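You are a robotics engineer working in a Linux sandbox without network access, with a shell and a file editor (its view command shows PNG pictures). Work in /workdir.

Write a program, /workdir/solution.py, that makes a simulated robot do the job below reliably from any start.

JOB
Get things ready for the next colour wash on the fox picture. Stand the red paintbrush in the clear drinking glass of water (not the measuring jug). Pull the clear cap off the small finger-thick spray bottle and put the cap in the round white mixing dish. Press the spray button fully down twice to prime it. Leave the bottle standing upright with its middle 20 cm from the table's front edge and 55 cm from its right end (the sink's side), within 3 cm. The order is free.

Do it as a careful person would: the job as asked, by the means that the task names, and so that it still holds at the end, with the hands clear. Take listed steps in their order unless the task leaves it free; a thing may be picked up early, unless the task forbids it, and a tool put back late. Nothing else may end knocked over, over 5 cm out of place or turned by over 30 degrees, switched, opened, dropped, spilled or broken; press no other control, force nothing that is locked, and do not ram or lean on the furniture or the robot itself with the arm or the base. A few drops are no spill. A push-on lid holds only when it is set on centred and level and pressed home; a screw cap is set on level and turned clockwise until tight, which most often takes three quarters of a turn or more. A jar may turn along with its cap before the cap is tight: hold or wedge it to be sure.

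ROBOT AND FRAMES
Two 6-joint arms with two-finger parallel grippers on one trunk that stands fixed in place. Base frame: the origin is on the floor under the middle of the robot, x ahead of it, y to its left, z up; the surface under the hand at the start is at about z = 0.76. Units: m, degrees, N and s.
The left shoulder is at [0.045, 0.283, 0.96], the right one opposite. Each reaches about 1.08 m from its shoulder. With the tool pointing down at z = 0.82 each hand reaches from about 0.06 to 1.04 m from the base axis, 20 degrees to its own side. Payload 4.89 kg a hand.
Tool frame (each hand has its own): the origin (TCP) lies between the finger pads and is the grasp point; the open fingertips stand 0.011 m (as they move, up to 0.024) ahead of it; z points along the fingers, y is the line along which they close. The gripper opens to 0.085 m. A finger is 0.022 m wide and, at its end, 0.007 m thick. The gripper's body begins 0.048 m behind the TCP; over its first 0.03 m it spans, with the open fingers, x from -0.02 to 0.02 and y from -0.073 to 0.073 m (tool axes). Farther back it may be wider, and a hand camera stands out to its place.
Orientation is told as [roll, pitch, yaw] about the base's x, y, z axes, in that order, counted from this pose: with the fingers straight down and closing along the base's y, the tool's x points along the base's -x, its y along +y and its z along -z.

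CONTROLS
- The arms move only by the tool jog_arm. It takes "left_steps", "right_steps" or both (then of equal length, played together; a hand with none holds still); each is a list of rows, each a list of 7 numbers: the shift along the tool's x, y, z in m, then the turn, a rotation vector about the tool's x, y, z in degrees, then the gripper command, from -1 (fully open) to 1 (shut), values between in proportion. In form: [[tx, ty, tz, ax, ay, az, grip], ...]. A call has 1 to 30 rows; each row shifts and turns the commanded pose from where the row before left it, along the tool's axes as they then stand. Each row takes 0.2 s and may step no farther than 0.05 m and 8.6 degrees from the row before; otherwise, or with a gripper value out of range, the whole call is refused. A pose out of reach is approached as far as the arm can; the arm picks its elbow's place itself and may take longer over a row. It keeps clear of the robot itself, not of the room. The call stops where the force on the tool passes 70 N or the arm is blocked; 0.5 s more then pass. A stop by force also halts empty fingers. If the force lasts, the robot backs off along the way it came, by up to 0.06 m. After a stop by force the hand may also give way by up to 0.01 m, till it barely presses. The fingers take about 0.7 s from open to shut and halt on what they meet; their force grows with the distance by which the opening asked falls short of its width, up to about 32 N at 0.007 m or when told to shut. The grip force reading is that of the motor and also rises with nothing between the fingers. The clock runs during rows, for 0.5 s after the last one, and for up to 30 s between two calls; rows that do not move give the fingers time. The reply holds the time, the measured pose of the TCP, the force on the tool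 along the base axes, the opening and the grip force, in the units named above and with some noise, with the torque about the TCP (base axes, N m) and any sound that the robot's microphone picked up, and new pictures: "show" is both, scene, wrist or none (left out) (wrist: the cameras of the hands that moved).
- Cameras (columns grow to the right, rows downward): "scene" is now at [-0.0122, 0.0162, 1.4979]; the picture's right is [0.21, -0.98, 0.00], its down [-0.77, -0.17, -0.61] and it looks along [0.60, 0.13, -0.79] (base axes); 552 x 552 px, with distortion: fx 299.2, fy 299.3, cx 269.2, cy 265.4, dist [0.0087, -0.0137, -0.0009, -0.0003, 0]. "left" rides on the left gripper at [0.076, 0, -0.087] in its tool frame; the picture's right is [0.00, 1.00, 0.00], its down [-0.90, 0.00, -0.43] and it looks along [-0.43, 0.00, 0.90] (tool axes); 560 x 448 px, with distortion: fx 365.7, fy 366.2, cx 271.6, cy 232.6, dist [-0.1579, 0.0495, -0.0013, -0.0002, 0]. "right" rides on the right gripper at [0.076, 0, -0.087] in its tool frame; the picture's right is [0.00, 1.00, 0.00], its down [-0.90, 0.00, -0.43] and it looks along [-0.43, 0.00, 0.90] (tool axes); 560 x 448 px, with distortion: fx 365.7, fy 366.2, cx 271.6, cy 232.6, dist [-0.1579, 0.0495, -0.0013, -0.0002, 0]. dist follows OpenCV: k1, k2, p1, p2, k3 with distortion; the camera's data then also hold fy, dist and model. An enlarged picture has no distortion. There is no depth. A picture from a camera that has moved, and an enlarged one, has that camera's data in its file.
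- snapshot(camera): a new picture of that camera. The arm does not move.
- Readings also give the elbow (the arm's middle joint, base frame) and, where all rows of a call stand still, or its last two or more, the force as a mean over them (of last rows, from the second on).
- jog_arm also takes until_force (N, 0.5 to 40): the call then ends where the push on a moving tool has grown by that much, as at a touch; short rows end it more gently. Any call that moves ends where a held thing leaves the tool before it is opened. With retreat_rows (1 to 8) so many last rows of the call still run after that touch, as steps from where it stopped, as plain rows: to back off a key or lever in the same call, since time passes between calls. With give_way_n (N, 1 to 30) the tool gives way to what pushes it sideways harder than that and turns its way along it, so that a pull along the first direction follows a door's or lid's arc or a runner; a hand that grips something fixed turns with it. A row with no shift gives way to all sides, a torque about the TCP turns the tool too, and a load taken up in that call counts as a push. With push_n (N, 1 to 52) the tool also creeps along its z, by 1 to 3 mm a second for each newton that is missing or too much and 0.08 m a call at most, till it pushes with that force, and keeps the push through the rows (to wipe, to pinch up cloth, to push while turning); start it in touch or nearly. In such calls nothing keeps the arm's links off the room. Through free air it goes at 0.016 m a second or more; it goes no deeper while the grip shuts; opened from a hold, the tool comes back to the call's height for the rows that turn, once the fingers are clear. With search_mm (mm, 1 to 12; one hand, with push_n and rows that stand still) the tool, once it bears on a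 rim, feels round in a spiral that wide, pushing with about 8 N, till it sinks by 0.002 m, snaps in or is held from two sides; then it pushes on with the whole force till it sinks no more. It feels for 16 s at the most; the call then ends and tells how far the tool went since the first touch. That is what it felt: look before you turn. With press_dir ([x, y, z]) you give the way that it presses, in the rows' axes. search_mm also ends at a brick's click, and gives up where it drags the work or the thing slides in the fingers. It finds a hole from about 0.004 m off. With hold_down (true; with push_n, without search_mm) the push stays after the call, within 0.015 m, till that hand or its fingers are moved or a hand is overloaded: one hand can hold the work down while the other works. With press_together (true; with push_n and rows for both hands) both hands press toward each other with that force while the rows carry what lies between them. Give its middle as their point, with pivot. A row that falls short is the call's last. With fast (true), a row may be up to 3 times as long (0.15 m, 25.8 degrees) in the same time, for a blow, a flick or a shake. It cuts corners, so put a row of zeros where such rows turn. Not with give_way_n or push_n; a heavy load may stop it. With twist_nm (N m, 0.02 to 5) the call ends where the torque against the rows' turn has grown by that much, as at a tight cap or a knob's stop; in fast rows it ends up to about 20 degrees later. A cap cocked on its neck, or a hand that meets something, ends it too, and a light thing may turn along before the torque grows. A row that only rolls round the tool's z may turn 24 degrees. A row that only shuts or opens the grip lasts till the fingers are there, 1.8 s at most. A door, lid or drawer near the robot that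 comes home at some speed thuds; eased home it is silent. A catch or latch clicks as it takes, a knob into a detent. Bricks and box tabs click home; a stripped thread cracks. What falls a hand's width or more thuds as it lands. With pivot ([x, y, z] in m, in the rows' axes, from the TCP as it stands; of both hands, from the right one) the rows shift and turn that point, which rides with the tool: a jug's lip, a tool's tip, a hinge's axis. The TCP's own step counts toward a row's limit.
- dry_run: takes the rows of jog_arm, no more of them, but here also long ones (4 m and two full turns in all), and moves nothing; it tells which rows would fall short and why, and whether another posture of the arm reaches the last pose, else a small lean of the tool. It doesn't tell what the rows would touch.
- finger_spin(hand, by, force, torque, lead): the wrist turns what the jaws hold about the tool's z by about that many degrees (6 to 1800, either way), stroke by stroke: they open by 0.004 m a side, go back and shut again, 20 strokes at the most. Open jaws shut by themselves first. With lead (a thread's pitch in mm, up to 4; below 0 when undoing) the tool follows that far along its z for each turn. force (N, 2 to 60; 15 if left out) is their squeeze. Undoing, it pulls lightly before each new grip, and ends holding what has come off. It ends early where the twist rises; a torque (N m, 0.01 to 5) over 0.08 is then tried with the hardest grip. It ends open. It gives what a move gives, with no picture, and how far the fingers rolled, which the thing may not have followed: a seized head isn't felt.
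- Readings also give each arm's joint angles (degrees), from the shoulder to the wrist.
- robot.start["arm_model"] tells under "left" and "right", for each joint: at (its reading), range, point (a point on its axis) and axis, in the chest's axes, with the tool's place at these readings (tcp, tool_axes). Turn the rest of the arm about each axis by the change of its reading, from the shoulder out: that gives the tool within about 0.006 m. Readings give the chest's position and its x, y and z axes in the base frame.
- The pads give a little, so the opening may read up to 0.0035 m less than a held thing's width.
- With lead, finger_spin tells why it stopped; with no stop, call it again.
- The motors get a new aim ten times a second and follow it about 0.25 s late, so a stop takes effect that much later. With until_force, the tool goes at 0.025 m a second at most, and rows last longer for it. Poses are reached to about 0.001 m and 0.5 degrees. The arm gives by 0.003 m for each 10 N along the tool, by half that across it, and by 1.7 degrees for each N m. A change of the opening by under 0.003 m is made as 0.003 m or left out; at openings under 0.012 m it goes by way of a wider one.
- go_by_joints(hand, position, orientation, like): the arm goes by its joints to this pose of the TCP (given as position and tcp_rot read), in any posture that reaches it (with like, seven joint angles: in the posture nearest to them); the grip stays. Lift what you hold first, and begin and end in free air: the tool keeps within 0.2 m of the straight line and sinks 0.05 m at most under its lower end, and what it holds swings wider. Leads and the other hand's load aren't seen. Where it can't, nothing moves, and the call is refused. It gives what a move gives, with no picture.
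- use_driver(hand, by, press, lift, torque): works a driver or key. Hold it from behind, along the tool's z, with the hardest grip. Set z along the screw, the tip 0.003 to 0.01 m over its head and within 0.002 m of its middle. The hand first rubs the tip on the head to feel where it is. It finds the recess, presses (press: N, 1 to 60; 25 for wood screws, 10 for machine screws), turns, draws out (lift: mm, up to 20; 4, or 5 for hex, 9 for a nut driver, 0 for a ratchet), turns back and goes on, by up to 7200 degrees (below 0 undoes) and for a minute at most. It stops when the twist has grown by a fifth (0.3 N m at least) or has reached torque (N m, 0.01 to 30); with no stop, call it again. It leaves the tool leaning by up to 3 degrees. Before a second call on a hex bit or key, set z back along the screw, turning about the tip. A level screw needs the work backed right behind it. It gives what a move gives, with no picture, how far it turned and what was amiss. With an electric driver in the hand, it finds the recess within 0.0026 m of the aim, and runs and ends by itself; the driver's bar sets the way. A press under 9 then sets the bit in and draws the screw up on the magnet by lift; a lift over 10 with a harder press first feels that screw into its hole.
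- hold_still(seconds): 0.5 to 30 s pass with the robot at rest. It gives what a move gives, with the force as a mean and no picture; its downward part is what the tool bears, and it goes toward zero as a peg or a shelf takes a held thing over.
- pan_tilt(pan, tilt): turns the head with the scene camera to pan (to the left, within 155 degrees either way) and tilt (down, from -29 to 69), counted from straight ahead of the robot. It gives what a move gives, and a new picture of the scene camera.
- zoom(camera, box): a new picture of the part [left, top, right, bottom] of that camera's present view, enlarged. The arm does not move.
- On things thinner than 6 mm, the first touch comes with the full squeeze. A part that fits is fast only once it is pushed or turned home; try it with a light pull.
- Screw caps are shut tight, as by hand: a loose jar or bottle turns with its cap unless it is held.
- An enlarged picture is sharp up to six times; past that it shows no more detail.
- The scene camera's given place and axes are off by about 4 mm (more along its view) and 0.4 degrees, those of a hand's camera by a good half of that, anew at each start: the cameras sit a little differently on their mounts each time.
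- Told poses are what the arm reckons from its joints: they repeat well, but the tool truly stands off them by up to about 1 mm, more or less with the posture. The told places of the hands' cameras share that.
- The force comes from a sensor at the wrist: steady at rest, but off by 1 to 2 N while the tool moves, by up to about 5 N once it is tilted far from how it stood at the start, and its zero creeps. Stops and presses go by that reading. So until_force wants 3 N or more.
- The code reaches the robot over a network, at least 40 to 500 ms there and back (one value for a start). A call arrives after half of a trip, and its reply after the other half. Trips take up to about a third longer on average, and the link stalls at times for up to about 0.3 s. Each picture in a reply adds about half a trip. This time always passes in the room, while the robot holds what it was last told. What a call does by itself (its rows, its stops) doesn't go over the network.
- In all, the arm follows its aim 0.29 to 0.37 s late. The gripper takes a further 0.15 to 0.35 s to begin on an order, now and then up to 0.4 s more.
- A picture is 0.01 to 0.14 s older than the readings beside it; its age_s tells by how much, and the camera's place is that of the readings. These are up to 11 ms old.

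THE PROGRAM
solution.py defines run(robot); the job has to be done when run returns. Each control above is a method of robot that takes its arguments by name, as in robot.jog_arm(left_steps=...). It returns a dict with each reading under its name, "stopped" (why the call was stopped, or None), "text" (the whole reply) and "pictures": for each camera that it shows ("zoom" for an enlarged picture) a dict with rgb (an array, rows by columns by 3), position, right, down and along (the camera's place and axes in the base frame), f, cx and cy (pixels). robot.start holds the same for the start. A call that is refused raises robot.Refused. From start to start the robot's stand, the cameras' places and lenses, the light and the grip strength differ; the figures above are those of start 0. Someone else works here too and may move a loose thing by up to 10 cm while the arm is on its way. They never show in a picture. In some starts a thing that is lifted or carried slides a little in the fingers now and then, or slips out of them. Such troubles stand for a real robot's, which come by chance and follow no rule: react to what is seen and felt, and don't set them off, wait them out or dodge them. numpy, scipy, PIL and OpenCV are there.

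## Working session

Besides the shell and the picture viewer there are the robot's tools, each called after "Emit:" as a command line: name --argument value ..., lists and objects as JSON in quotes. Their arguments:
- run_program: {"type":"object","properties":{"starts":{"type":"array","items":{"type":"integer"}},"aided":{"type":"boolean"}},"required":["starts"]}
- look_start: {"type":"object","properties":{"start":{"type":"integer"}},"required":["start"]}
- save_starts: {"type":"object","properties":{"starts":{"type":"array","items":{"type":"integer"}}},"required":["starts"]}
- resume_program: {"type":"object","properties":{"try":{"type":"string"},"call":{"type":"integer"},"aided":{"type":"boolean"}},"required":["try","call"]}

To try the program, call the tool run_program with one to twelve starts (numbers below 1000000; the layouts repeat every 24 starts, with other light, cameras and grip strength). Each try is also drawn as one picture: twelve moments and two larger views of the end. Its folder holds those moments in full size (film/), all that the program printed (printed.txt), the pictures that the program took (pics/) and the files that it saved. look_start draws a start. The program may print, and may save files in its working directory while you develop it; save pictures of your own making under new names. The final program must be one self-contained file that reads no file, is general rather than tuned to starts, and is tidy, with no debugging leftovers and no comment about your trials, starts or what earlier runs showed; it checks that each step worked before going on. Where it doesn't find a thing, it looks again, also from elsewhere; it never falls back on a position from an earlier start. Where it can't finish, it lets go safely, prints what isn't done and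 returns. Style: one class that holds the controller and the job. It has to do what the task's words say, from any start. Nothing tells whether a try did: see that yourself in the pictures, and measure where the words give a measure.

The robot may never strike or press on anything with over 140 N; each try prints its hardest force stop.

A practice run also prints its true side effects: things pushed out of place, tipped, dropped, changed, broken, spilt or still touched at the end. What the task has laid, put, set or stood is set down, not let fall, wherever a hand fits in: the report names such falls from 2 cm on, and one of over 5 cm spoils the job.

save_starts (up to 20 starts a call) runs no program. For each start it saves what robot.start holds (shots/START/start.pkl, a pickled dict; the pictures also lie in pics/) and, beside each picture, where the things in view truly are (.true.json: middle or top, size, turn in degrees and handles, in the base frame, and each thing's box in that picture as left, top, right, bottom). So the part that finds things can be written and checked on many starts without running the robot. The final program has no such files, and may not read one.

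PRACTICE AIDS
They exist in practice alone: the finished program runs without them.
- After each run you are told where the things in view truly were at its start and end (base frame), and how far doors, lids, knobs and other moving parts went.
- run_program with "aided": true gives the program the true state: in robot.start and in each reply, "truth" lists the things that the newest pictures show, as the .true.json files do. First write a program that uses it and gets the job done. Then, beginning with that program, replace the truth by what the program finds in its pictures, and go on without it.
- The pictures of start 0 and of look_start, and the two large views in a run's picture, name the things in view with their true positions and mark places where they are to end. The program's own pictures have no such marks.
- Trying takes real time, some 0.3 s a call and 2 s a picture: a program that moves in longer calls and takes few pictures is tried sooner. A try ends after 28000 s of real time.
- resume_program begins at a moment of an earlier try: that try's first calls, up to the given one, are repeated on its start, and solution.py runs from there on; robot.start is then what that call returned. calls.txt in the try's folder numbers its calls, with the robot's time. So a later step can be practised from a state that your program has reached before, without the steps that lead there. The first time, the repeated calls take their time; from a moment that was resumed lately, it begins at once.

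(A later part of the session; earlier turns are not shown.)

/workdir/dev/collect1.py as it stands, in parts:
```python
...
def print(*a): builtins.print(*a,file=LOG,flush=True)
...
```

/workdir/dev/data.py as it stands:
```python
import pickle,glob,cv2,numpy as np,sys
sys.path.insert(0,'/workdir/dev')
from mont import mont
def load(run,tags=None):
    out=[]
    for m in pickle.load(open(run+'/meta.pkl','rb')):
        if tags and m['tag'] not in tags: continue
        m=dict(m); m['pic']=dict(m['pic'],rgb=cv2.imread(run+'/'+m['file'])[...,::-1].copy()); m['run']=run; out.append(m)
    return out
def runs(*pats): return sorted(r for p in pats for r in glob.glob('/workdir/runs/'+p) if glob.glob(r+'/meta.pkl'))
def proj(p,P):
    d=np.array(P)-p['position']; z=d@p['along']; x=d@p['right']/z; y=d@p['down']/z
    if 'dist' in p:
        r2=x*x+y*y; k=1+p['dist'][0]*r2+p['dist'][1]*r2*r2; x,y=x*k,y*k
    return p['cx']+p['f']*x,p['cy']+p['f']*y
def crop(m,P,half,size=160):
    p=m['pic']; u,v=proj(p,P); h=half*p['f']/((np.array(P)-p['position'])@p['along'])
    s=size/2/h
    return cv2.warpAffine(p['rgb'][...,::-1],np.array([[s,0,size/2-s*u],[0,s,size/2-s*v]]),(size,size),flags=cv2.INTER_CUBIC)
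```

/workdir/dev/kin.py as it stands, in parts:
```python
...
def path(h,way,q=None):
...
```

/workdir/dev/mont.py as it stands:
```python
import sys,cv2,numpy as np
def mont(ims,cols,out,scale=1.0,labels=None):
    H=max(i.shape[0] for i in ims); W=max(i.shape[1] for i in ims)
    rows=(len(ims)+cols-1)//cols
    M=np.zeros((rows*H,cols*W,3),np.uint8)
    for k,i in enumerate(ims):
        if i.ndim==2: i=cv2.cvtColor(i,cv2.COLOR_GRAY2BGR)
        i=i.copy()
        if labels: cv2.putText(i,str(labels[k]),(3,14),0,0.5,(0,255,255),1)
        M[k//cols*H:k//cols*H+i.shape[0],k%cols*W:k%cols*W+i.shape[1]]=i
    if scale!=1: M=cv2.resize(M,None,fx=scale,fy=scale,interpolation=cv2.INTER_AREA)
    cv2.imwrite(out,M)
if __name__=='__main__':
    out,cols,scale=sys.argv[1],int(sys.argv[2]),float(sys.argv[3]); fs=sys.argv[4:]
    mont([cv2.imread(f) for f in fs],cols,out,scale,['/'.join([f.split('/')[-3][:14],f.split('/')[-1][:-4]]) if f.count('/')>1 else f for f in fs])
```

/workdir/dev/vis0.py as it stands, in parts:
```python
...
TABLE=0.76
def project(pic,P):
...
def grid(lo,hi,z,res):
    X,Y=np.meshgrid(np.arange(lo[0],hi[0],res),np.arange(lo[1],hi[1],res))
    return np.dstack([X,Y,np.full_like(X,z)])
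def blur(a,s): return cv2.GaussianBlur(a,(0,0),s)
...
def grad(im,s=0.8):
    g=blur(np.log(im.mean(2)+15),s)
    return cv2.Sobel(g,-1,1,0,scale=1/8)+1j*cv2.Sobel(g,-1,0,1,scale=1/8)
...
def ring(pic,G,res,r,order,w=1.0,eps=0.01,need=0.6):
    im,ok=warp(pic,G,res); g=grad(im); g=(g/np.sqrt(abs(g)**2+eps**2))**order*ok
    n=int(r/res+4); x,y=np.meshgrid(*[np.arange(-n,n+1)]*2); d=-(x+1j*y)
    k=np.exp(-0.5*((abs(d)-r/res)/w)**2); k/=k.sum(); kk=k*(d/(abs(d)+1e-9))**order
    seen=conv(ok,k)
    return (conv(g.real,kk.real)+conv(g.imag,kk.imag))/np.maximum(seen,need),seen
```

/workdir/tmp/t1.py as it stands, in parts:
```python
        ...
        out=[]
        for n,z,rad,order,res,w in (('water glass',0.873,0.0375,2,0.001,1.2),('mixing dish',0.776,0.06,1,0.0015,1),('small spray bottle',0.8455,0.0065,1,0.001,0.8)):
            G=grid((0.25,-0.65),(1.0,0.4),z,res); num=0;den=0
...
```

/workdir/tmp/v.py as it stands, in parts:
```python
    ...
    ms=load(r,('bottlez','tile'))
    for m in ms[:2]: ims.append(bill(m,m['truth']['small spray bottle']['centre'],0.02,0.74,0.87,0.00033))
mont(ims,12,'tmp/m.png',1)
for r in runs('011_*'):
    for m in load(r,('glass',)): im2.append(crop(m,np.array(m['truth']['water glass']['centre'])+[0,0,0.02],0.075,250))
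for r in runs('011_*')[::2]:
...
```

View /workdir/tmp/m.png

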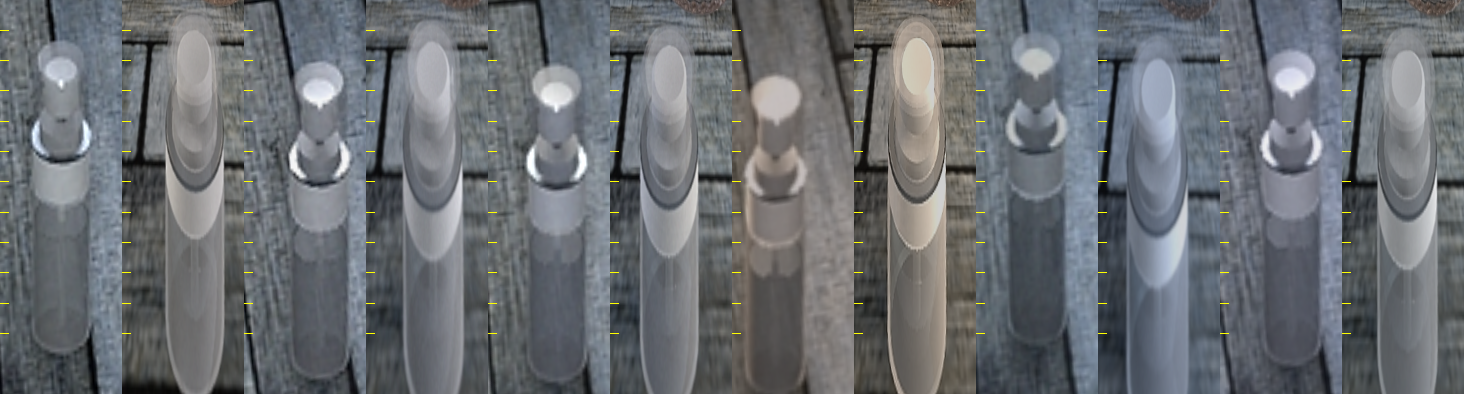

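View /workdir/tmp/m2.png

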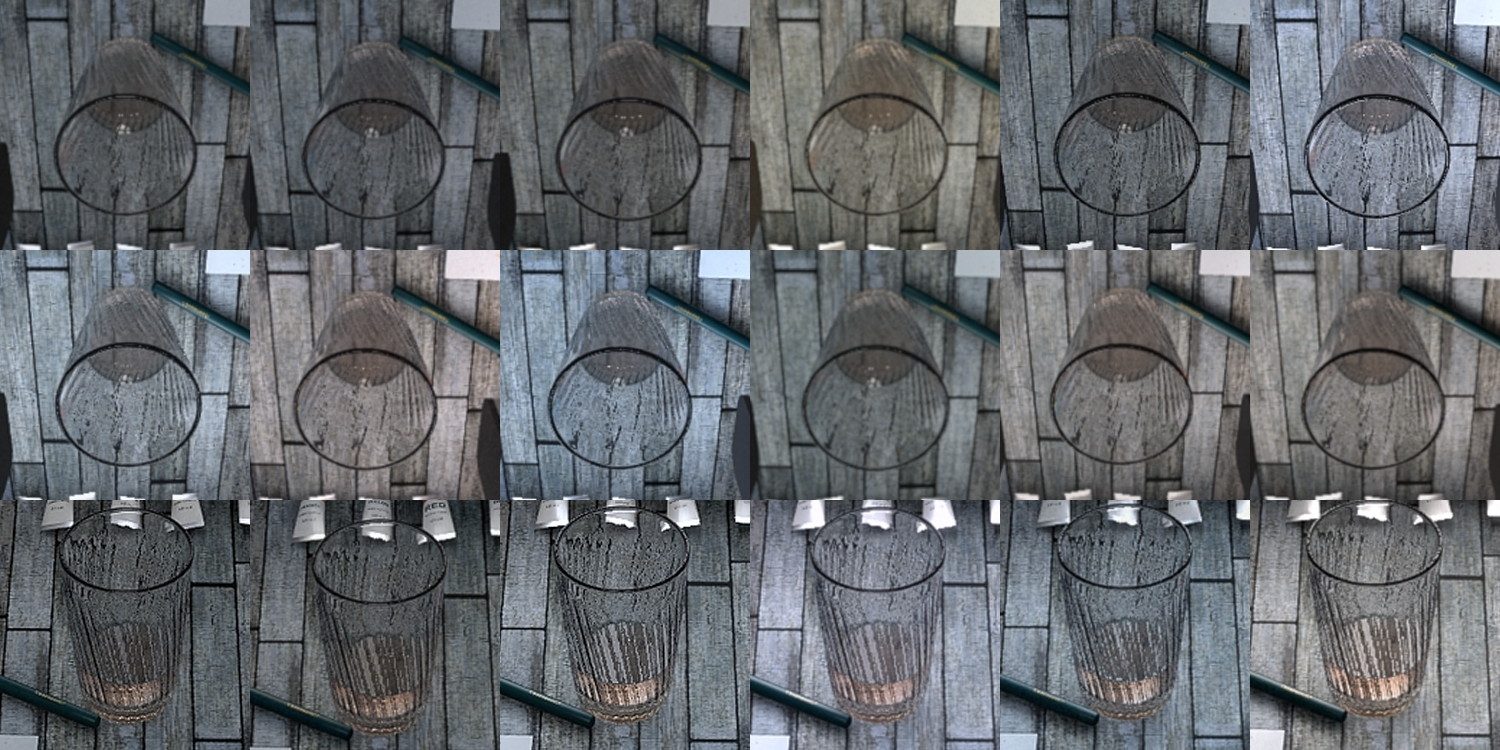

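```bash
cd /workdir && cat > dev/vis1.py <<'EOF'
from vis0 import *
from scipy import ndimage
UP=np.array([0,0,1.0])
def unit(v): return v/np.linalg.norm(v)
# rings: radius, height, half arc (deg), polarity ; sides: radius, from, to
SHAPES={'bottle':dict(rings=[(0.0058,0.0865,180,1),(0.0098,0.065,120,0),(0.0098,0.051,80,1)],sides=[(0.0098,0.003,0.065)],res=0.001),
 'glass':dict(rings=[(0.0395,0.114,180,-1),(0.036,0.114,180,1)],sides=[],res=0.001),
 'dish':dict(rings=[(0.06,0.016,180,1)],sides=[],res=0.0015)}
def fields(pic,depth):
    s=max(0.8,0.0005*pic['f']/depth); g=grad(pic['rgb'].astype(np.float32),s)*s
    e=abs(g)**2; g2=g*g
    return g/np.sqrt(e+0.008**2),(blur(g2.real,s)+1j*blur(g2.imag,s))/(blur(e,s)+0.008**2)
def outline(shape,foot,axis,eye):
    side=unit(np.cross(axis,eye-foot)); front=np.cross(side,axis); parts=[]
    for r,h,arc,sign in shape['rings']:
        a=np.radians(np.linspace(-arc,arc,40,endpoint=False)+arc/40)[:,None]; n=np.cos(a)*front+np.sin(a)*side
        parts.append((foot+h*axis+r*n,np.cross(axis,n),n,sign))
    for r,h0,h1 in shape['sides']:
        for n in (side,-side):
            parts.append((foot+np.linspace(h0,h1,40)[:,None]*axis+r*n,axis,n,0))
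    return parts
def pix(pic,P):
    u,v,ok=project(pic,P); return u+1j*v,ok
def match(pic,F,shape,foot,axis,shifts,detail=False):
    total=[]
    for P,t,n,sign in outline(shape,foot,axis,pic['position']):
        q=pix(pic,P)[0]; nn=(pix(pic,P+1e-4*t)[0]-q)*1j; nn/=abs(nn)+1e-12
        nn*=np.sign(((pix(pic,P+1e-4*n)[0]-q)*nn.conj()).real)
        q,ok=pix(pic,P+shifts[:,None]); q=q*ok
        i,j=np.rint(q.imag).astype(int),np.rint(q.real).astype(int)
        s=-sign*(F[0][i,j]*nn.conj()).real if sign else (F[1][i,j]*nn.conj()**2).real
        total.append((s*ok).sum(1)/np.maximum(ok.sum(1),30))
    return np.array(total) if detail else np.mean(total,0)
def peaks(S,G,n,size=9):
    m=(S==ndimage.maximum_filter(S,size))&(S>0)
    return G[m][np.argsort(-S[m])[:n]]
def detect(pic,name,lo,hi,n=25):
    shape=SHAPES[name]; r,h,_,sign=shape['rings'][0]; res=shape['res']
    G=grid(np.array(lo)-r,np.array(hi)+r,TABLE+h,res)
    S,seen=ring(pic,G,res,r,1); S=S*sign*(seen>0.6)
    out=[]; F=None; shifts=grid((-0.003,-0.003),(0.0031,0.0031),0,0.0005).reshape(-1,3)
    for P in peaks(S,G,n):
        foot=P-h*UP
        if F is None: F=fields(pic,(P-pic['position'])@pic['along'])
        s=match(pic,F,shape,foot,UP,shifts,True); k=s.mean(0).argmax()
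        out.append((s.mean(0)[k],foot+shifts[k],s[:,k]))
    return sorted(out,key=lambda o:-o[0])
EOF
cat > tmp/t2.py <<'EOF'
import sys; sys.path.insert(0,'dev')
from data import *; from vis1 import *
from collections import defaultdict
N={'bottle':'small spray bottle','glass':'water glass','dish':'mixing dish'}
name=sys.argv[1]; tags=sys.argv[2].split(',')
stat=defaultdict(list); false=[]
for r in runs('010_*','011_*','012_*'):
    for m in load(r,tags):
        if m['cam']!='scene': m['pic']['gap']=m['width'][m['cam']]
        if N[name] not in m['truth']: continue
        T=np.array(m['truth'][N[name]]['centre'])
        c=detect(m['pic'],name,(0.25,-0.65),(1.0,0.4))
        h=SHAPES[name]['rings'][0][1]; rr=SHAPES[name]['rings'][0][0]
        vis=project(m['pic'],np.array([[T[0]+a,T[1]+b,z] for z in (0.76,0.76+h) for a in(-rr,rr) for b in (-rr,rr)]))[2].all()
        good=[o for o in c if np.hypot(*(o[1]-T)[:2])<0.02]; bad=[o for o in c if np.hypot(*(o[1]-T)[:2])>=0.02]
        key=m['file'][:-4]+'_'+r.split('/')[-1][:3].replace('010','011')
        if vis: stat[key].append((good[0][0],*((good[0][1]-T)[:2]*1000),*good[0][2]) if good else (0,0,0,*np.zeros(len(c[0][2]))))
        if bad: false.append((bad[0][0],r[-2:],key,bad[0][1][:2].round(2),bad[0][2].round(2)))
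for k,v in stat.items():
    v=np.array(v); print(k,len(v),'min %.2f med %.2f'%(v[:,0].min(),np.median(v[:,0])),'err mean',v[:,1:3].mean(0).round(1),'max',abs(v[:,1:3]).max(0).round(1),'parts med',np.median(v[:,3:],0).round(2),'min',v[:,3:].min(0).round(2))
for f in sorted(false,key=lambda f:-f[0])[:8]: print('%.2f'%f[0],*f[1:])
EOF
time python3 tmp/t2.py bottle tile,survey,bottle,bottlez,gripped,grippedz,uncapped & python3 tmp/t2.py glass tile,survey,glass,inglass,overglass,inglassz > tmp/o2.txt; wait; cat tmp/o2.txt
```

```text
d004_tile_011 13 min 0.00 med 0.76 err mean [-2.5 -0.4] max [12.8  7.7] parts med [0.86 0.69 0.77 0.84 0.7 ] min [ 0.    0.   -0.03  0.    0.  ]
d005_tile_011 1 min 0.60 med 0.60 err mean [ 2.7 -1.8] max [2.7 1.8] parts med [0.86 0.63 0.9  0.   0.59] min [0.86 0.63 0.9  0.   0.59]
d009_survey_011 13 min 0.55 med 0.67 err mean [ 1.2 -1.7] max [ 4.2 10.3] parts med [0.9  0.34 0.86 0.84 0.4 ] min [0.71 0.21 0.7  0.7  0.18]
d010_survey_011 13 min 0.62 med 0.68 err mean [ 1.2 -0.9] max [4.7 5.8] parts med [0.95 0.51 0.91 0.72 0.37] min [0.86 0.25 0.59 0.68 0.26]
d011_survey_011 13 min 0.54 med 0.68 err mean [0.9 0.6] max [3.7 4.3] parts med [0.97 0.55 0.9  0.76 0.24] min [ 0.89  0.3   0.55  0.46 -0.14]
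d013_bottle_011 13 min 0.68 med 0.72 err mean [-0.8 -0.8] max [5.8 3.3] parts med [0.97 0.62 0.72 0.75 0.57] min [0.94 0.52 0.42 0.53 0.48]
d014_bottle_011 13 min 0.66 med 0.72 err mean [ 1.2 -0.4] max [3.7 3.8] parts med [0.89 0.45 0.94 0.66 0.7 ] min [0.78 0.34 0.86 0.57 0.57]
d015_bottle_011 13 min 0.68 med 0.77 err mean [ 1.3 -0.3] max [4.2 3.8] parts med [0.65 0.75 0.97 0.73 0.82] min [0.41 0.58 0.77 0.47 0.75]
d017_bottle_011 13 min -0.09 med 0.51 err mean [0. 1.] max [18.2  6.7] parts med [0.33 0.43 0.71 0.43 0.57] min [-0.17  0.    0.   -0.58 -0.48]
d018_gripped_011 13 min 0.61 med 0.72 err mean [1.3 6. ] max [ 4.2 16.2] parts med [0.48 0.59 0.86 0.84 0.92] min [ 0.24  0.44 -0.01  0.77  0.84]
d023_uncapped_011 10 min 0.72 med 0.75 err mean [1.7 0.3] max [3.2 2.3] parts med [0.85 0.55 0.94 0.68 0.75] min [0.79 0.45 0.85 0.62 0.71]
d021_uncapped_011 3 min 0.73 med 0.77 err mean [1. 0.] max [2.7 0.3] parts med [0.84 0.56 0.94 0.68 0.87] min [0.83 0.44 0.91 0.58 0.81]
d001_tile_012 6 min 0.64 med 0.77 err mean [-5.8  0. ] max [12.8  8.2] parts med [0.94 0.76 0.84 0.8  0.66] min [0.68 0.61 0.38 0.63 0.46]
d002_bottle_012 6 min 0.73 med 0.74 err mean [ 1.4 -0.4] max [3.7 4.3] parts med [0.92 0.43 0.93 0.67 0.73] min [0.89 0.37 0.89 0.64 0.63]
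d003_bottle_012 6 min 0.76 med 0.81 err mean [ 1.3 -0.5] max [3.7 3.3] parts med [0.81 0.63 0.97 0.78 0.82] min [0.71 0.56 0.96 0.71 0.8 ]
d004_bottlez_012 6 min 0.77 med 0.79 err mean [ 1.1 -0.3] max [3.7 2.8] parts med [0.78 0.66 0.98 0.73 0.79] min [0.73 0.6  0.96 0.66 0.72]
d006_bottle_012 6 min 0.59 med 0.64 err mean [ 2.1 -0.4] max [4.7 3.3] parts med [0.68 0.53 0.88 0.69 0.54] min [0.53 0.45 0.75 0.48 0.31]
d007_bottlez_012 6 min 0.58 med 0.64 err mean [2. 1.] max [4.7 9.2] parts med [0.75 0.6  0.79 0.58 0.62] min [0.33 0.47 0.71 0.47 0.55]
d014_gripped_012 6 min 0.79 med 0.84 err mean [ 2.1 -0.6] max [4.7 2.8] parts med [0.81 0.69 0.95 0.91 0.93] min [0.51 0.59 0.9  0.79 0.92]
d015_grippedz_012 6 min 0.73 med 0.84 err mean [ 1.9 -0.5] max [4.2 2.8] parts med [0.71 0.69 0.95 0.89 0.94] min [0.4  0.59 0.85 0.83 0.87]
0.67 14 d001_survey_011 [ 0.65 -0.59] [0.66 0.28 0.61 0.88 0.93]
0.67 21 d001_survey_011 [ 0.65 -0.59] [0.7  0.24 0.56 0.9  0.95]
0.67 18 d001_survey_011 [ 0.65 -0.59] [0.67 0.25 0.59 0.87 0.95]
0.67 15 d000_survey_011 [ 0.64 -0.64] [0.57 0.3  0.63 0.93 0.9 ]
0.66 12 d015_grippedz_012 [ 0.42 -0.03] [0.6  0.26 0.82 0.79 0.84]
0.66 12 d014_gripped_012 [ 0.42 -0.03] [0.54 0.21 0.88 0.83 0.84]
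0.66 20 d001_survey_011 [ 0.65 -0.59] [0.64 0.25 0.54 0.9  0.95]
0.65 12 d000_survey_011 [ 0.67 -0.59] [0.72 0.35 0.41 0.91 0.85]
d004_tile_011 13 min 0.00 med 0.73 err mean [-1.7 -1.3] max [11.  4.] parts med [0.6  0.84] min [0. 0.]
d005_tile_011 8 min 0.00 med 0.75 err mean [-0.7 -0.7] max [11.5  2.5] parts med [0.6  0.88] min [0. 0.]
d010_survey_011 13 min 0.51 med 0.67 err mean [ 1.7 -1. ] max [4.5 7.5] parts med [0.56 0.75] min [0.4  0.55]
d026_glass_011 10 min 0.71 med 0.92 err mean [0.7 0.2] max [2.5 3.5] parts med [0.93 0.9 ] min [0.76 0.66]
d031_overglass_011 10 min 0.00 med 0.32 err mean [-1.4 -0.9] max [11.  3.] parts med [0.26 0.37] min [0. 0.]
d033_inglassz_011 10 min 0.00 med 0.34 err mean [-1.5 -1. ] max [11.  3.] parts med [0.26 0.4 ] min [0. 0.]
d011_survey_011 5 min 0.88 med 0.90 err mean [ 0.3 -0.4] max [2.5 1. ] parts med [0.83 0.98] min [0.76 0.95]
d024_glass_011 3 min 0.91 med 0.93 err mean [ 1.  -1.5] max [2. 5.] parts med [0.96 0.91] min [0.95 0.85]
d029_overglass_011 2 min 0.72 med 0.73 err mean [-6.7 -3.5] max [10.5  3.5] parts med [0.58 0.87] min [0.55 0.86]
d031_inglassz_011 2 min 0.65 med 0.69 err mean [-6. -4.] max [9.5 4. ] parts med [0.59 0.78] min [0.58 0.71]
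d001_tile_012 6 min 0.00 med 0.73 err mean [-4.2 -1.8] max [11.  4.] parts med [0.59 0.84] min [0. 0.]
0.54 21 d003_tile_011 [ 0.83 -0.22] [0.7  0.38]
0.52 20 d003_tile_011 [ 0.83 -0.22] [0.6  0.45]
0.49 18 d003_tile_011 [ 0.83 -0.22] [0.58 0.41]
0.48 11 d009_survey_011 [ 0.9  -0.36] [0.43 0.53]
0.46 16 d010_survey_011 [0.83 0.05] [0.34 0.58]
0.44 17 d009_survey_011 [ 0.9  -0.36] [0.54 0.35]
0.43 17 d000_survey_011 [ 0.51 -0.47] [0.43 0.44]
0.43 13 d009_survey_011 [ 0.9  -0.36] [0.44 0.42]
real	1m26.698s
user	1m22.085s
sys	0m4.411s
```

```bash
cd /workdir && cat > tmp/t3.py <<'EOF'
import sys; sys.path.insert(0,'dev')
from data import *; from vis1 import *
N={'bottle':'small spray bottle','glass':'water glass','dish':'mixing dish'}
ims=[];lab=[]
for name,idx in (('bottle',4),('bottle',17),('glass',4)):
  for r in runs('010_*','011_*'):
    m=load(r)[idx]
    if m['cam']!='scene': m['pic']['gap']=m['width'][m['cam']]
    T=np.array(m['truth'][N[name]]['centre'])
    c=detect(m['pic'],name,T[:2]-0.1,T[:2]+0.1)
    good=[o for o in c if np.hypot(*(o[1]-T)[:2])<0.02]
    s=good[0][0] if good else 0
    if s<0.55:
        ims.append(crop(m,T+[0,0,0.01],0.07,300)); lab.append('%s %s %.2f'%(r[-2:],name,s)); print(lab[-1],[(round(o[0],2),((o[1]-T)[:2]*1000).round()) for o in c[:2]])
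mont(ims,5,'tmp/m.png',1,lab)
EOF
python3 tmp/t3.py
```

```text
15 bottle 0.49 [(np.float64(0.51), array([26., 42.])), (np.float64(0.49), array([ 4., -9.]))]
t6 bottle -0.00 [(np.float64(0.47), array([-58., -86.])), (np.float64(0.47), array([ 96., -66.]))]
10 bottle -0.09 [(np.float64(0.48), array([-57., -86.])), (np.float64(0.45), array([-75., -87.]))]
12 bottle 0.50 [(np.float64(0.52), array([-59., -85.])), (np.float64(0.5), array([ 1., -1.]))]
13 bottle 0.51 [(np.float64(0.51), array([2., 0.])), (np.float64(0.5), array([-58., -84.]))]
14 bottle 0.52 [(np.float64(0.52), array([1., 0.])), (np.float64(0.49), array([-58., -85.]))]
15 bottle 0.50 [(np.float64(0.5), array([-57., -85.])), (np.float64(0.5), array([ 2., -0.]))]
16 bottle 0.51 [(np.float64(0.51), array([3., 2.])), (np.float64(0.51), array([-58., -83.]))]
17 bottle 0.20 [(np.float64(0.48), array([-76., -86.])), (np.float64(0.47), array([ 95., -64.]))]
18 bottle 0.49 [(np.float64(0.49), array([ 1., -3.])), (np.float64(0.47), array([-60., -86.]))]
21 bottle 0.54 [(np.float64(0.54), array([ 3., -1.])), (np.float64(0.48), array([-57., -86.]))]
13 glass 0.55 [(np.float64(0.55), array([-14.,   7.])), (np.float64(0.4), array([-78., -26.]))]
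21 glass 0.00 [(np.float64(0.34), array([-94.,  78.])), (np.float64(0.3), array([  73., -100.]))]
```

View /workdir/tmp/m.png

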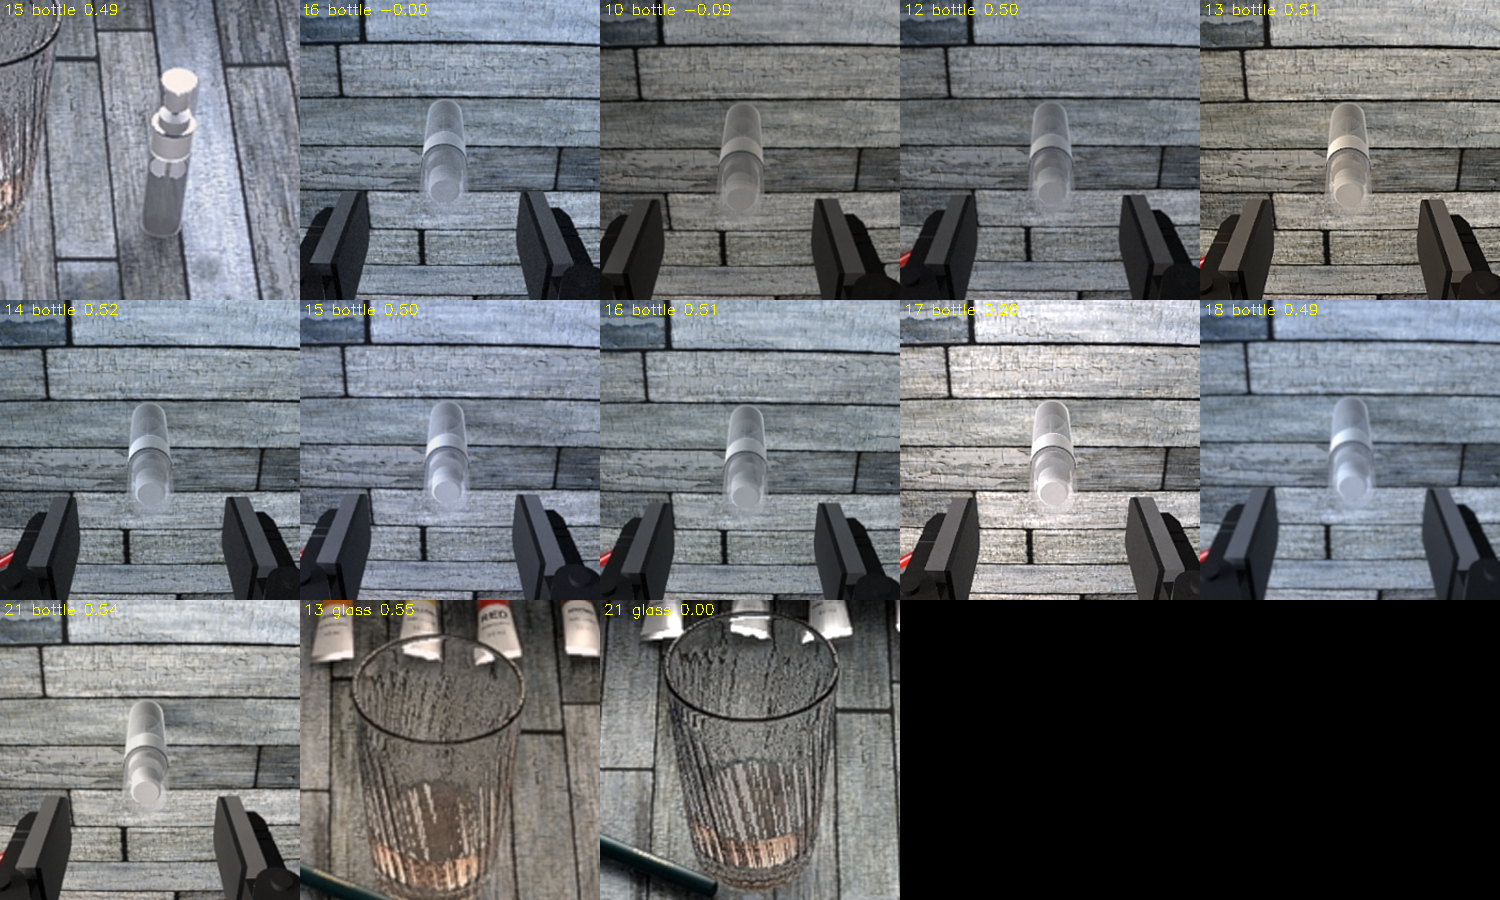

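```bash
cd /workdir && cat > dev/vis2.py <<'EOF'
import numpy as np, cv2
from scipy import ndimage
TABLE=0.76
UP=np.array([0,0,1.0])
def unit(v): return v/(np.linalg.norm(v,axis=-1,keepdims=True)+1e-12)
def blur(a,s):
    if np.iscomplexobj(a): return blur(a.real,s)+1j*blur(a.imag,s)
    return cv2.GaussianBlur(np.asarray(a,np.float32),(0,0),s)
def view(pic,gap=None):
    rgb=pic['rgb']; H,W=rgb.shape[:2]; f=pic['f']; cx,cy=pic['cx'],pic['cy']
    ok=np.ones((H,W),np.uint8)
    if 'dist' in pic:
        K=np.array([[f,0,cx],[0,pic.get('fy',f),cy],[0,0,1]]); pad=30
        N=np.array([[f,0,cx+pad],[0,f,cy+pad],[0,0,1]]); cx+=pad; cy+=pad
        m=cv2.initUndistortRectifyMap(K,np.array(pic['dist'],float),None,N,(W+2*pad,H+2*pad),cv2.CV_32FC1)
        rgb=cv2.remap(rgb,*m,cv2.INTER_CUBIC,borderMode=cv2.BORDER_REPLICATE); ok=cv2.remap(ok,*m,cv2.INTER_NEAREST)
    v,u=np.indices(ok.shape); ok=ok>0
    if gap is not None: ok&=((v-cy)/f<0.09)|(abs(u-cx)/f<gap/0.28)
    ok[[0,-1]]=False; ok[:,[0,-1]]=False
    A=np.array([pic['right'],pic['down'],pic['along']],float)
    return dict(rgb=rgb.astype(np.float32),ok=ok,eye=np.array(pic['position'],float),axes=A,f=f,M=np.array([[f,0,cx],[0,f,cy],[0,0,1]])@A)
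def project(V,P):
    q=(P-V['eye'])@V['M'].T; z=np.maximum(q[...,2],1e-3); H,W=V['ok'].shape
    u=np.clip(q[...,0]/z,0,W-1); v=np.clip(q[...,1]/z,0,H-1)
    return u.astype(np.float32),v.astype(np.float32)
def pixel(V,P):
    u,v=project(V,P); return (v+0.5).astype(int),(u+0.5).astype(int)
def grid(lo,hi,z,res):
    X,Y=np.meshgrid(np.arange(lo[0],hi[0],res),np.arange(lo[1],hi[1],res))
    return np.dstack([X,Y,np.full_like(X,z)])
def fields(V):
    if 'edges' not in V:
        s=max(0.8,0.0005*V['f']/(V['eye'][2]-TABLE)); l=blur(np.log(V['rgb'].mean(2)+15),s)
        g=(cv2.Sobel(l,-1,1,0)+1j*cv2.Sobel(l,-1,0,1))*s/8*V['ok']; e=abs(g)**2
        V['edges']=g/np.sqrt(e+0.008**2),blur(g*g,s)/(blur(e,s)+0.008**2)
    return V['edges']
SHAPES={'bottle':dict(rings=[(0.0058,0.0865,180,0),(0.0095,0.090,180,0),(0.0098,0.065,100,0),(0.0098,0.051,80,0),(0.0095,0.001,80,0)],sides=[(0.0098,0.003,0.065)]),
 'glass':dict(rings=[(0.0395,0.114,180,-1),(0.036,0.114,180,1),(0.0377,0.114,180,0)],sides=[]),
 'dish':dict(rings=[(0.06,0.016,180,1)],sides=[])}
def match(V,shape,foot,axis=UP,N=20):
    foot=foot[...,None,:]
    side=unit(np.cross(axis,V['eye']-foot)); front=np.cross(side,axis); parts=[]
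    for r,h,arc,sign in shape['rings']:
        a=np.radians(arc*(np.arange(N)*2+1-N)/N)[:,None]; n=np.cos(a)*front+np.sin(a)*side
        parts.append((foot+h*axis+r*n,np.cos(a)*side-np.sin(a)*front,sign))
    for r,h0,h1 in shape['sides']:
        parts+=[(foot+np.linspace(h0,h1,N)[:,None]*axis+r*n,axis,0) for n in (side,-side)]
    out=[];seen=[]
    for P,t,sign in parts:
        n=np.cross(P-V['eye'],t)@(V['axes'][0]-1j*V['axes'][1]); n/=abs(n)+1e-12
        at=pixel(V,P); ok=V['ok'][at]
        s=-sign*(fields(V)[0][at]*n).real if sign else (fields(V)[1][at]*n*n).real
        out.append((s*ok).mean(-1)); seen.append(ok.mean(-1))
    return np.array(out),np.array(seen)
def score(Vs,shape,F,detail=False):
    r=[match(V,shape,F) for V in Vs]
    s=sum(a for a,b in r)/np.maximum(sum(b for a,b in r),0.8*len(Vs))
    return s if detail else s.mean(0)
def detect(Vs,name,lo,hi,n=10,res=0.0015):
    shape=SHAPES[name]; G=grid(lo,hi,TABLE,res); S=np.zeros(G.shape[:2])
    ok=np.any([V['ok'][pixel(V,G+shape['rings'][0][1]*UP)] for V in Vs],0)
    if not ok.any(): return []
    S[ok]=np.concatenate([score(Vs,shape,c) for c in np.array_split(G[ok],1+ok.sum()//2000)])
    m=(S==ndimage.maximum_filter(S,15))&(S>0); out=[]
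    for P in G[m][np.argsort(-S[m])[:n]]:
        F=grid(P-0.002,P+0.0021,TABLE,0.0005).reshape(-1,3); s=score(Vs,shape,F,True); k=s.mean(0).argmax()
        out.append((s.mean(0)[k],F[k],s[:,k]))
    return sorted(out,key=lambda o:-o[0])
EOF
cat > tmp/t2.py <<'EOF'
import sys; sys.path.insert(0,'dev')
from data import *; from vis2 import *
from collections import defaultdict
N={'bottle':'small spray bottle','glass':'water glass','dish':'mixing dish'}
name=sys.argv[1]; span=float(sys.argv[2])
for spec in sys.argv[3:]:
  pat,idx=spec.split(':'); idx=[int(i) for i in idx.split('+')]; v=[]; false=[]
  for r in runs(pat+'*'):
    ms=load(r); ms=[ms[i] for i in idx]
    Vs=[view(m['pic'],None if m['cam']=='scene' else m['width'][m['cam']]) for m in ms]
    T=np.array((ms[-1]['truth'].get(N[name]) or load(r)[12]['truth'][N[name]])['centre'])
    c=detect(Vs,name,np.maximum(T[:2]-span,(0.25,-0.65)),np.minimum(T[:2]+span,(1.0,0.4)))
    good=[o for o in c if np.hypot(*(o[1]-T)[:2])<0.02]; bad=[o for o in c if np.hypot(*(o[1]-T)[:2])>=0.02]
    v.append((good[0][0],*((good[0][1]-T)[:2]*1000),*good[0][2]) if good else (0,0,0,*np.zeros(len(c[0][2]))))
    if bad: false.append((bad[0][0],r[-2:],bad[0][1][:2].round(2),bad[0][2].round(2)))
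  v=np.array(v); print(spec,ms[0]['tag'],len(v),'min %.2f med %.2f'%(v[:,0].min(),np.median(v[:,0])),'err',v[:,1:3].mean(0).round(1),'max',abs(v[:,1:3]).max(0).round(1),'parts',np.median(v[:,3:],0).round(2),'min',v[:,3:].min(0).round(2))
  f=max(false,key=lambda f:f[0]); print('      false %.2f'%f[0],*f[1:])
EOF
time python3 tmp/t2.py bottle 0.12 011:4 011:11 011:13 011:14 011:17 011:13+14 012:2 012:3 012:6 012:2+3 012:14 & python3 tmp/t2.py glass 0.4 011:4 011:10 011:11 > tmp/o2.txt;  python3 tmp/t2.py dish 0.4 011:3 011:9 >> tmp/o2.txt; wait; cat tmp/o2.txt
```

```text
011:4 tile 12 min 0.63 med 0.67 err [-1.5 -1.1] max [11.  9.] parts [0.72 0.6  0.62 0.73 0.58 0.85 0.72] min [0.47 0.38 0.46 0.53 0.48 0.68 0.41]
      false 0.51 12 [0.89 0.01] [0.31 0.26 0.66 0.52 0.71 0.5  0.59]
011:11 survey 12 min 0.51 med 0.62 err [0.8 0.7] max [3.5 4. ] parts [0.86 0.48 0.59 0.75 0.65 0.78 0.29] min [ 0.66  0.34  0.32  0.53  0.56  0.49 -0.08]
      false 0.57 21 [ 0.75 -0.18] [0.5  0.4  0.8  0.73 0.68 0.33 0.58]
011:13 bottle 12 min 0.58 med 0.64 err [-0.  -0.6] max [4. 3.] parts [0.87 0.22 0.58 0.7  0.72 0.75 0.58] min [0.72 0.11 0.45 0.58 0.54 0.54 0.47]
      false 0.41 17 [ 0.8  -0.13] [ 0.02 -0.05  0.37  0.69  0.83  0.55  0.46]
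011:14 bottle 12 min 0.60 med 0.66 err [1.1 0.5] max [3.5 3. ] parts [0.72 0.49 0.55 0.83 0.83 0.65 0.7 ] min [0.6  0.27 0.42 0.61 0.66 0.59 0.64]
      false 0.68 16 [ 0.76 -0.18] [0.2  0.58 0.95 0.88 0.6  0.61 0.92]
011:17 bottle 12 min 0.54 med 0.58 err [1.3 0.6] max [4.5 2.5] parts [0.44 0.09 0.66 0.65 0.85 0.73 0.61] min [ 0.37 -0.1   0.61  0.56  0.8   0.61  0.46]
      false 0.49 12 [ 0.44 -0.13] [0.1  0.2  0.47 0.65 0.6  0.53 0.9 ]
011:13+14 bottle 12 min 0.43 med 0.59 err [ 0.7 -0.4] max [3. 2.] parts [0.61 0.32 0.53 0.65 0.72 0.68 0.6 ] min [0.44 0.21 0.22 0.26 0.33 0.62 0.49]
      false 0.40 14 [ 0.76 -0.18] [0.1  0.36 0.53 0.65 0.23 0.34 0.58]
012:2 bottle 6 min 0.64 med 0.67 err [1.4 0.3] max [4.  3.5] parts [0.78 0.4  0.53 0.77 0.75 0.66 0.76] min [0.72 0.25 0.43 0.73 0.7  0.62 0.65]
      false 0.68 11 [ 0.76 -0.24] [0.07 0.62 0.89 0.87 0.7  0.81 0.79]
012:3 bottle 6 min 0.69 med 0.72 err [ 1.2 -0.1] max [4. 3.] parts [0.65 0.27 0.82 0.91 0.84 0.8  0.85] min [0.63 0.17 0.68 0.85 0.74 0.75 0.82]
      false 0.60 12 [ 0.76 -0.18] [0.35 0.53 0.6  0.6  0.54 0.58 1.  ]
012:6 bottle 6 min 0.53 med 0.57 err [2. 0.] max [5. 3.] parts [0.49 0.09 0.65 0.67 0.82 0.74 0.61] min [ 0.26 -0.03  0.57  0.58  0.77  0.66  0.37]
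      false 0.49 13 [ 0.44 -0.18] [0.07 0.16 0.49 0.65 0.63 0.47 0.93]
012:2+3 bottle 6 min 0.66 med 0.69 err [1.2 0.2] max [4. 3.] parts [0.7  0.32 0.7  0.81 0.81 0.71 0.8 ] min [0.65 0.21 0.59 0.78 0.74 0.69 0.77]
      false 0.63 12 [ 0.76 -0.18] [0.01 0.62 0.88 0.84 0.47 0.72 0.83]
012:14 gripped 6 min 0.74 med 0.77 err [ 1.6 -0.2] max [4.5 2.5] parts [0.49 0.51 0.79 0.88 0.9  0.93 0.95] min [0.44 0.38 0.72 0.77 0.88 0.83 0.92]
      false 0.53 10 [ 0.42 -0.03] [0.05 0.63 0.31 0.5  0.72 0.64 0.85]
011:4 tile 12 min 0.66 med 0.76 err [-2.8 -1.6] max [14.   8.5] parts [0.67 0.85 0.83] min [0.41 0.63 0.79]
      false 0.57 12 [ 0.94 -0.25] [0.46 0.48 0.77]
011:10 survey 12 min 0.63 med 0.71 err [ 1.4 -1.4] max [4.5 7.5] parts [0.56 0.78 0.79] min [0.47 0.62 0.75]
      false 0.55 15 [ 0.91 -0.32] [0.6  0.68 0.37]
011:11 survey 12 min 0.85 med 0.89 err [ 1.  -0.2] max [4.5 5. ] parts [0.82 0.97 0.89] min [0.76 0.8  0.82]
      false 0.52 15 [0.79 0.1 ] [0.53 0.58 0.45]
011:3 tile 12 min 0.99 med 0.99 err [-3.3 -0.4] max [14. 11.] parts [0.99] min [0.99]
      false 0.75 15 [ 0.72 -0.58] [0.75]
011:9 survey 12 min 0.97 med 0.99 err [ 1.5 -0.3] max [5. 6.] parts [0.99] min [0.97]
      false 0.74 19 [ 0.83 -0.13] [0.74]
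real	1m20.596s
user	1m18.785s
sys	0m1.289s
```

```bash
cd /workdir && cat > tmp/t4.py <<'EOF'
import sys; sys.path.insert(0,'dev')
from data import *; from vis2 import *
def warp(V,G):
    return cv2.remap(V['rgb'],*project(V,G),cv2.INTER_LINEAR),V['ok'][pixel(V,G)]
def redness(V):
    rgb=V['rgb']; w=np.median(rgb[V['ok']],0); c=rgb/w*w.mean()
    return (c[...,0]-np.maximum(c[...,1],c[...,2]))/(c[...,0]+10)
ims=[]
for r in runs('011_*')[1::2]:
    ms=load(r,('tile','brush'))
    T=np.array(ms[-1]['truth']['red paintbrush']['centre'])
    for m in (ms[2],ms[6]):
        V=view(m['pic'],None if m['cam']=='scene' else m['width'][m['cam']])
        G=grid(T[:2]-0.11,T[:2]+[0.25,0.33],0.764,0.0015)
        im,ok=warp(V,G); red=cv2.remap(redness(V),*project(V,G),1)*ok
        ims+=[im[...,::-1].clip(0,255).astype(np.uint8),cv2.applyColorMap((red.clip(0,1)*255).astype(np.uint8),cv2.COLORMAP_JET)]
mont(ims,6,'tmp/m.png',1)
EOF
python3 tmp/t4.py
```

```text
(no output)
```

View /workdir/tmp/m.png

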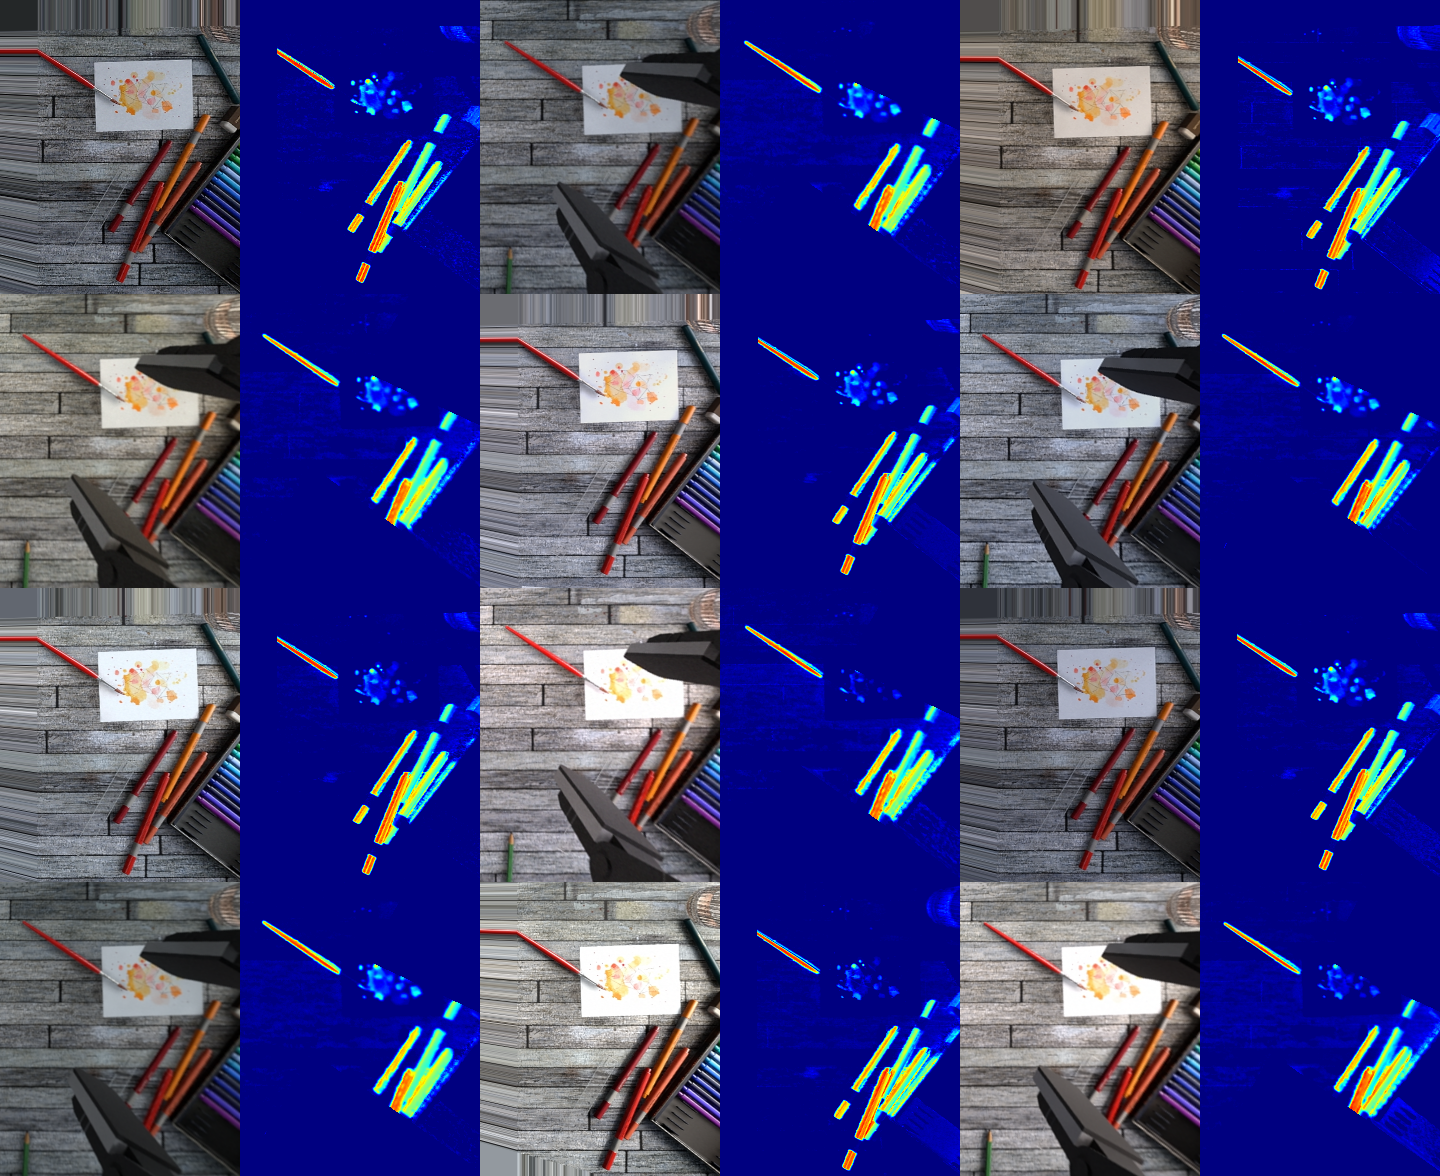

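```bash
cd /workdir && cat > tmp/t5.py <<'EOF'
import sys; sys.path.insert(0,'dev')
from data import *; from vis2 import *
def redness(V):
    rgb=V['rgb']; w=np.median(rgb[V['ok']],0); c=rgb/w*w.mean()
    return (c[...,0]-np.maximum(c[...,1],c[...,2]))/(c[...,0]+10)
ims=[]
for r in runs('011_*')[0:12:4]:
    ms=load(r,('overglass','inglass','inglassz','heldbrush'))
    ims+=[m['pic']['rgb'][...,::-1] for m in ms[-4:]]
mont(ims,4,'tmp/m.png',0.65)
for r in runs('011_*')[0:12:3]:
    m=load(r,('brush',))[0]; V=view(m['pic'],0.085); t=m['truth']['red paintbrush']; T=np.array(t['centre']); a=np.radians(t['yaw']+90); b=np.array([np.cos(a),np.sin(a),0]); s=np.cross(UP,b)
    A,B=np.meshgrid(np.arange(-0.1,0.06,0.001),np.arange(-0.012,0.012,0.0005))
    red=cv2.remap(redness(V),*project(V,T+A[...,None]*b+B[...,None]*s),1)
    w=(red>0.35).sum(0)*0.5; i=np.nonzero(w)[0]; print(A[0,i[[0,-1]]].round(3),w[10:150:10],red.max(0)[10:150:10].round(2))
EOF
python3 tmp/t5.py
```

```text
[-0.09   0.045] [ 3.   5.5  6.5  6.5  7.   7.5  8.5  8.5  9.   9.  10.  11.  10.   9. ] [0.46 0.72 0.75 0.75 0.8  0.81 0.82 0.84 0.83 0.83 0.82 0.85 0.84 0.82]
[-0.091  0.044] [ 3.5  5.5  6.   6.   7.   7.5  8.   8.5  9.   9.5  9.5 11.  10.5  8. ] [0.54 0.73 0.74 0.77 0.8  0.81 0.8  0.83 0.8  0.81 0.82 0.83 0.83 0.76]
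[-0.092  0.045] [ 4.5  5.5  6.   7.   7.5  7.5  8.5  8.5  9.   9.5 10.  11.  10.   8.5] [0.73 0.76 0.78 0.79 0.82 0.83 0.85 0.85 0.84 0.83 0.84 0.85 0.85 0.77]
[-0.092  0.046] [ 5.   6.   6.   7.   7.5  8.   8.5  9.   9.   9.5 10.5 11.  11.   9.5] [0.68 0.74 0.76 0.78 0.81 0.82 0.82 0.85 0.83 0.82 0.82 0.84 0.84 0.81]
```

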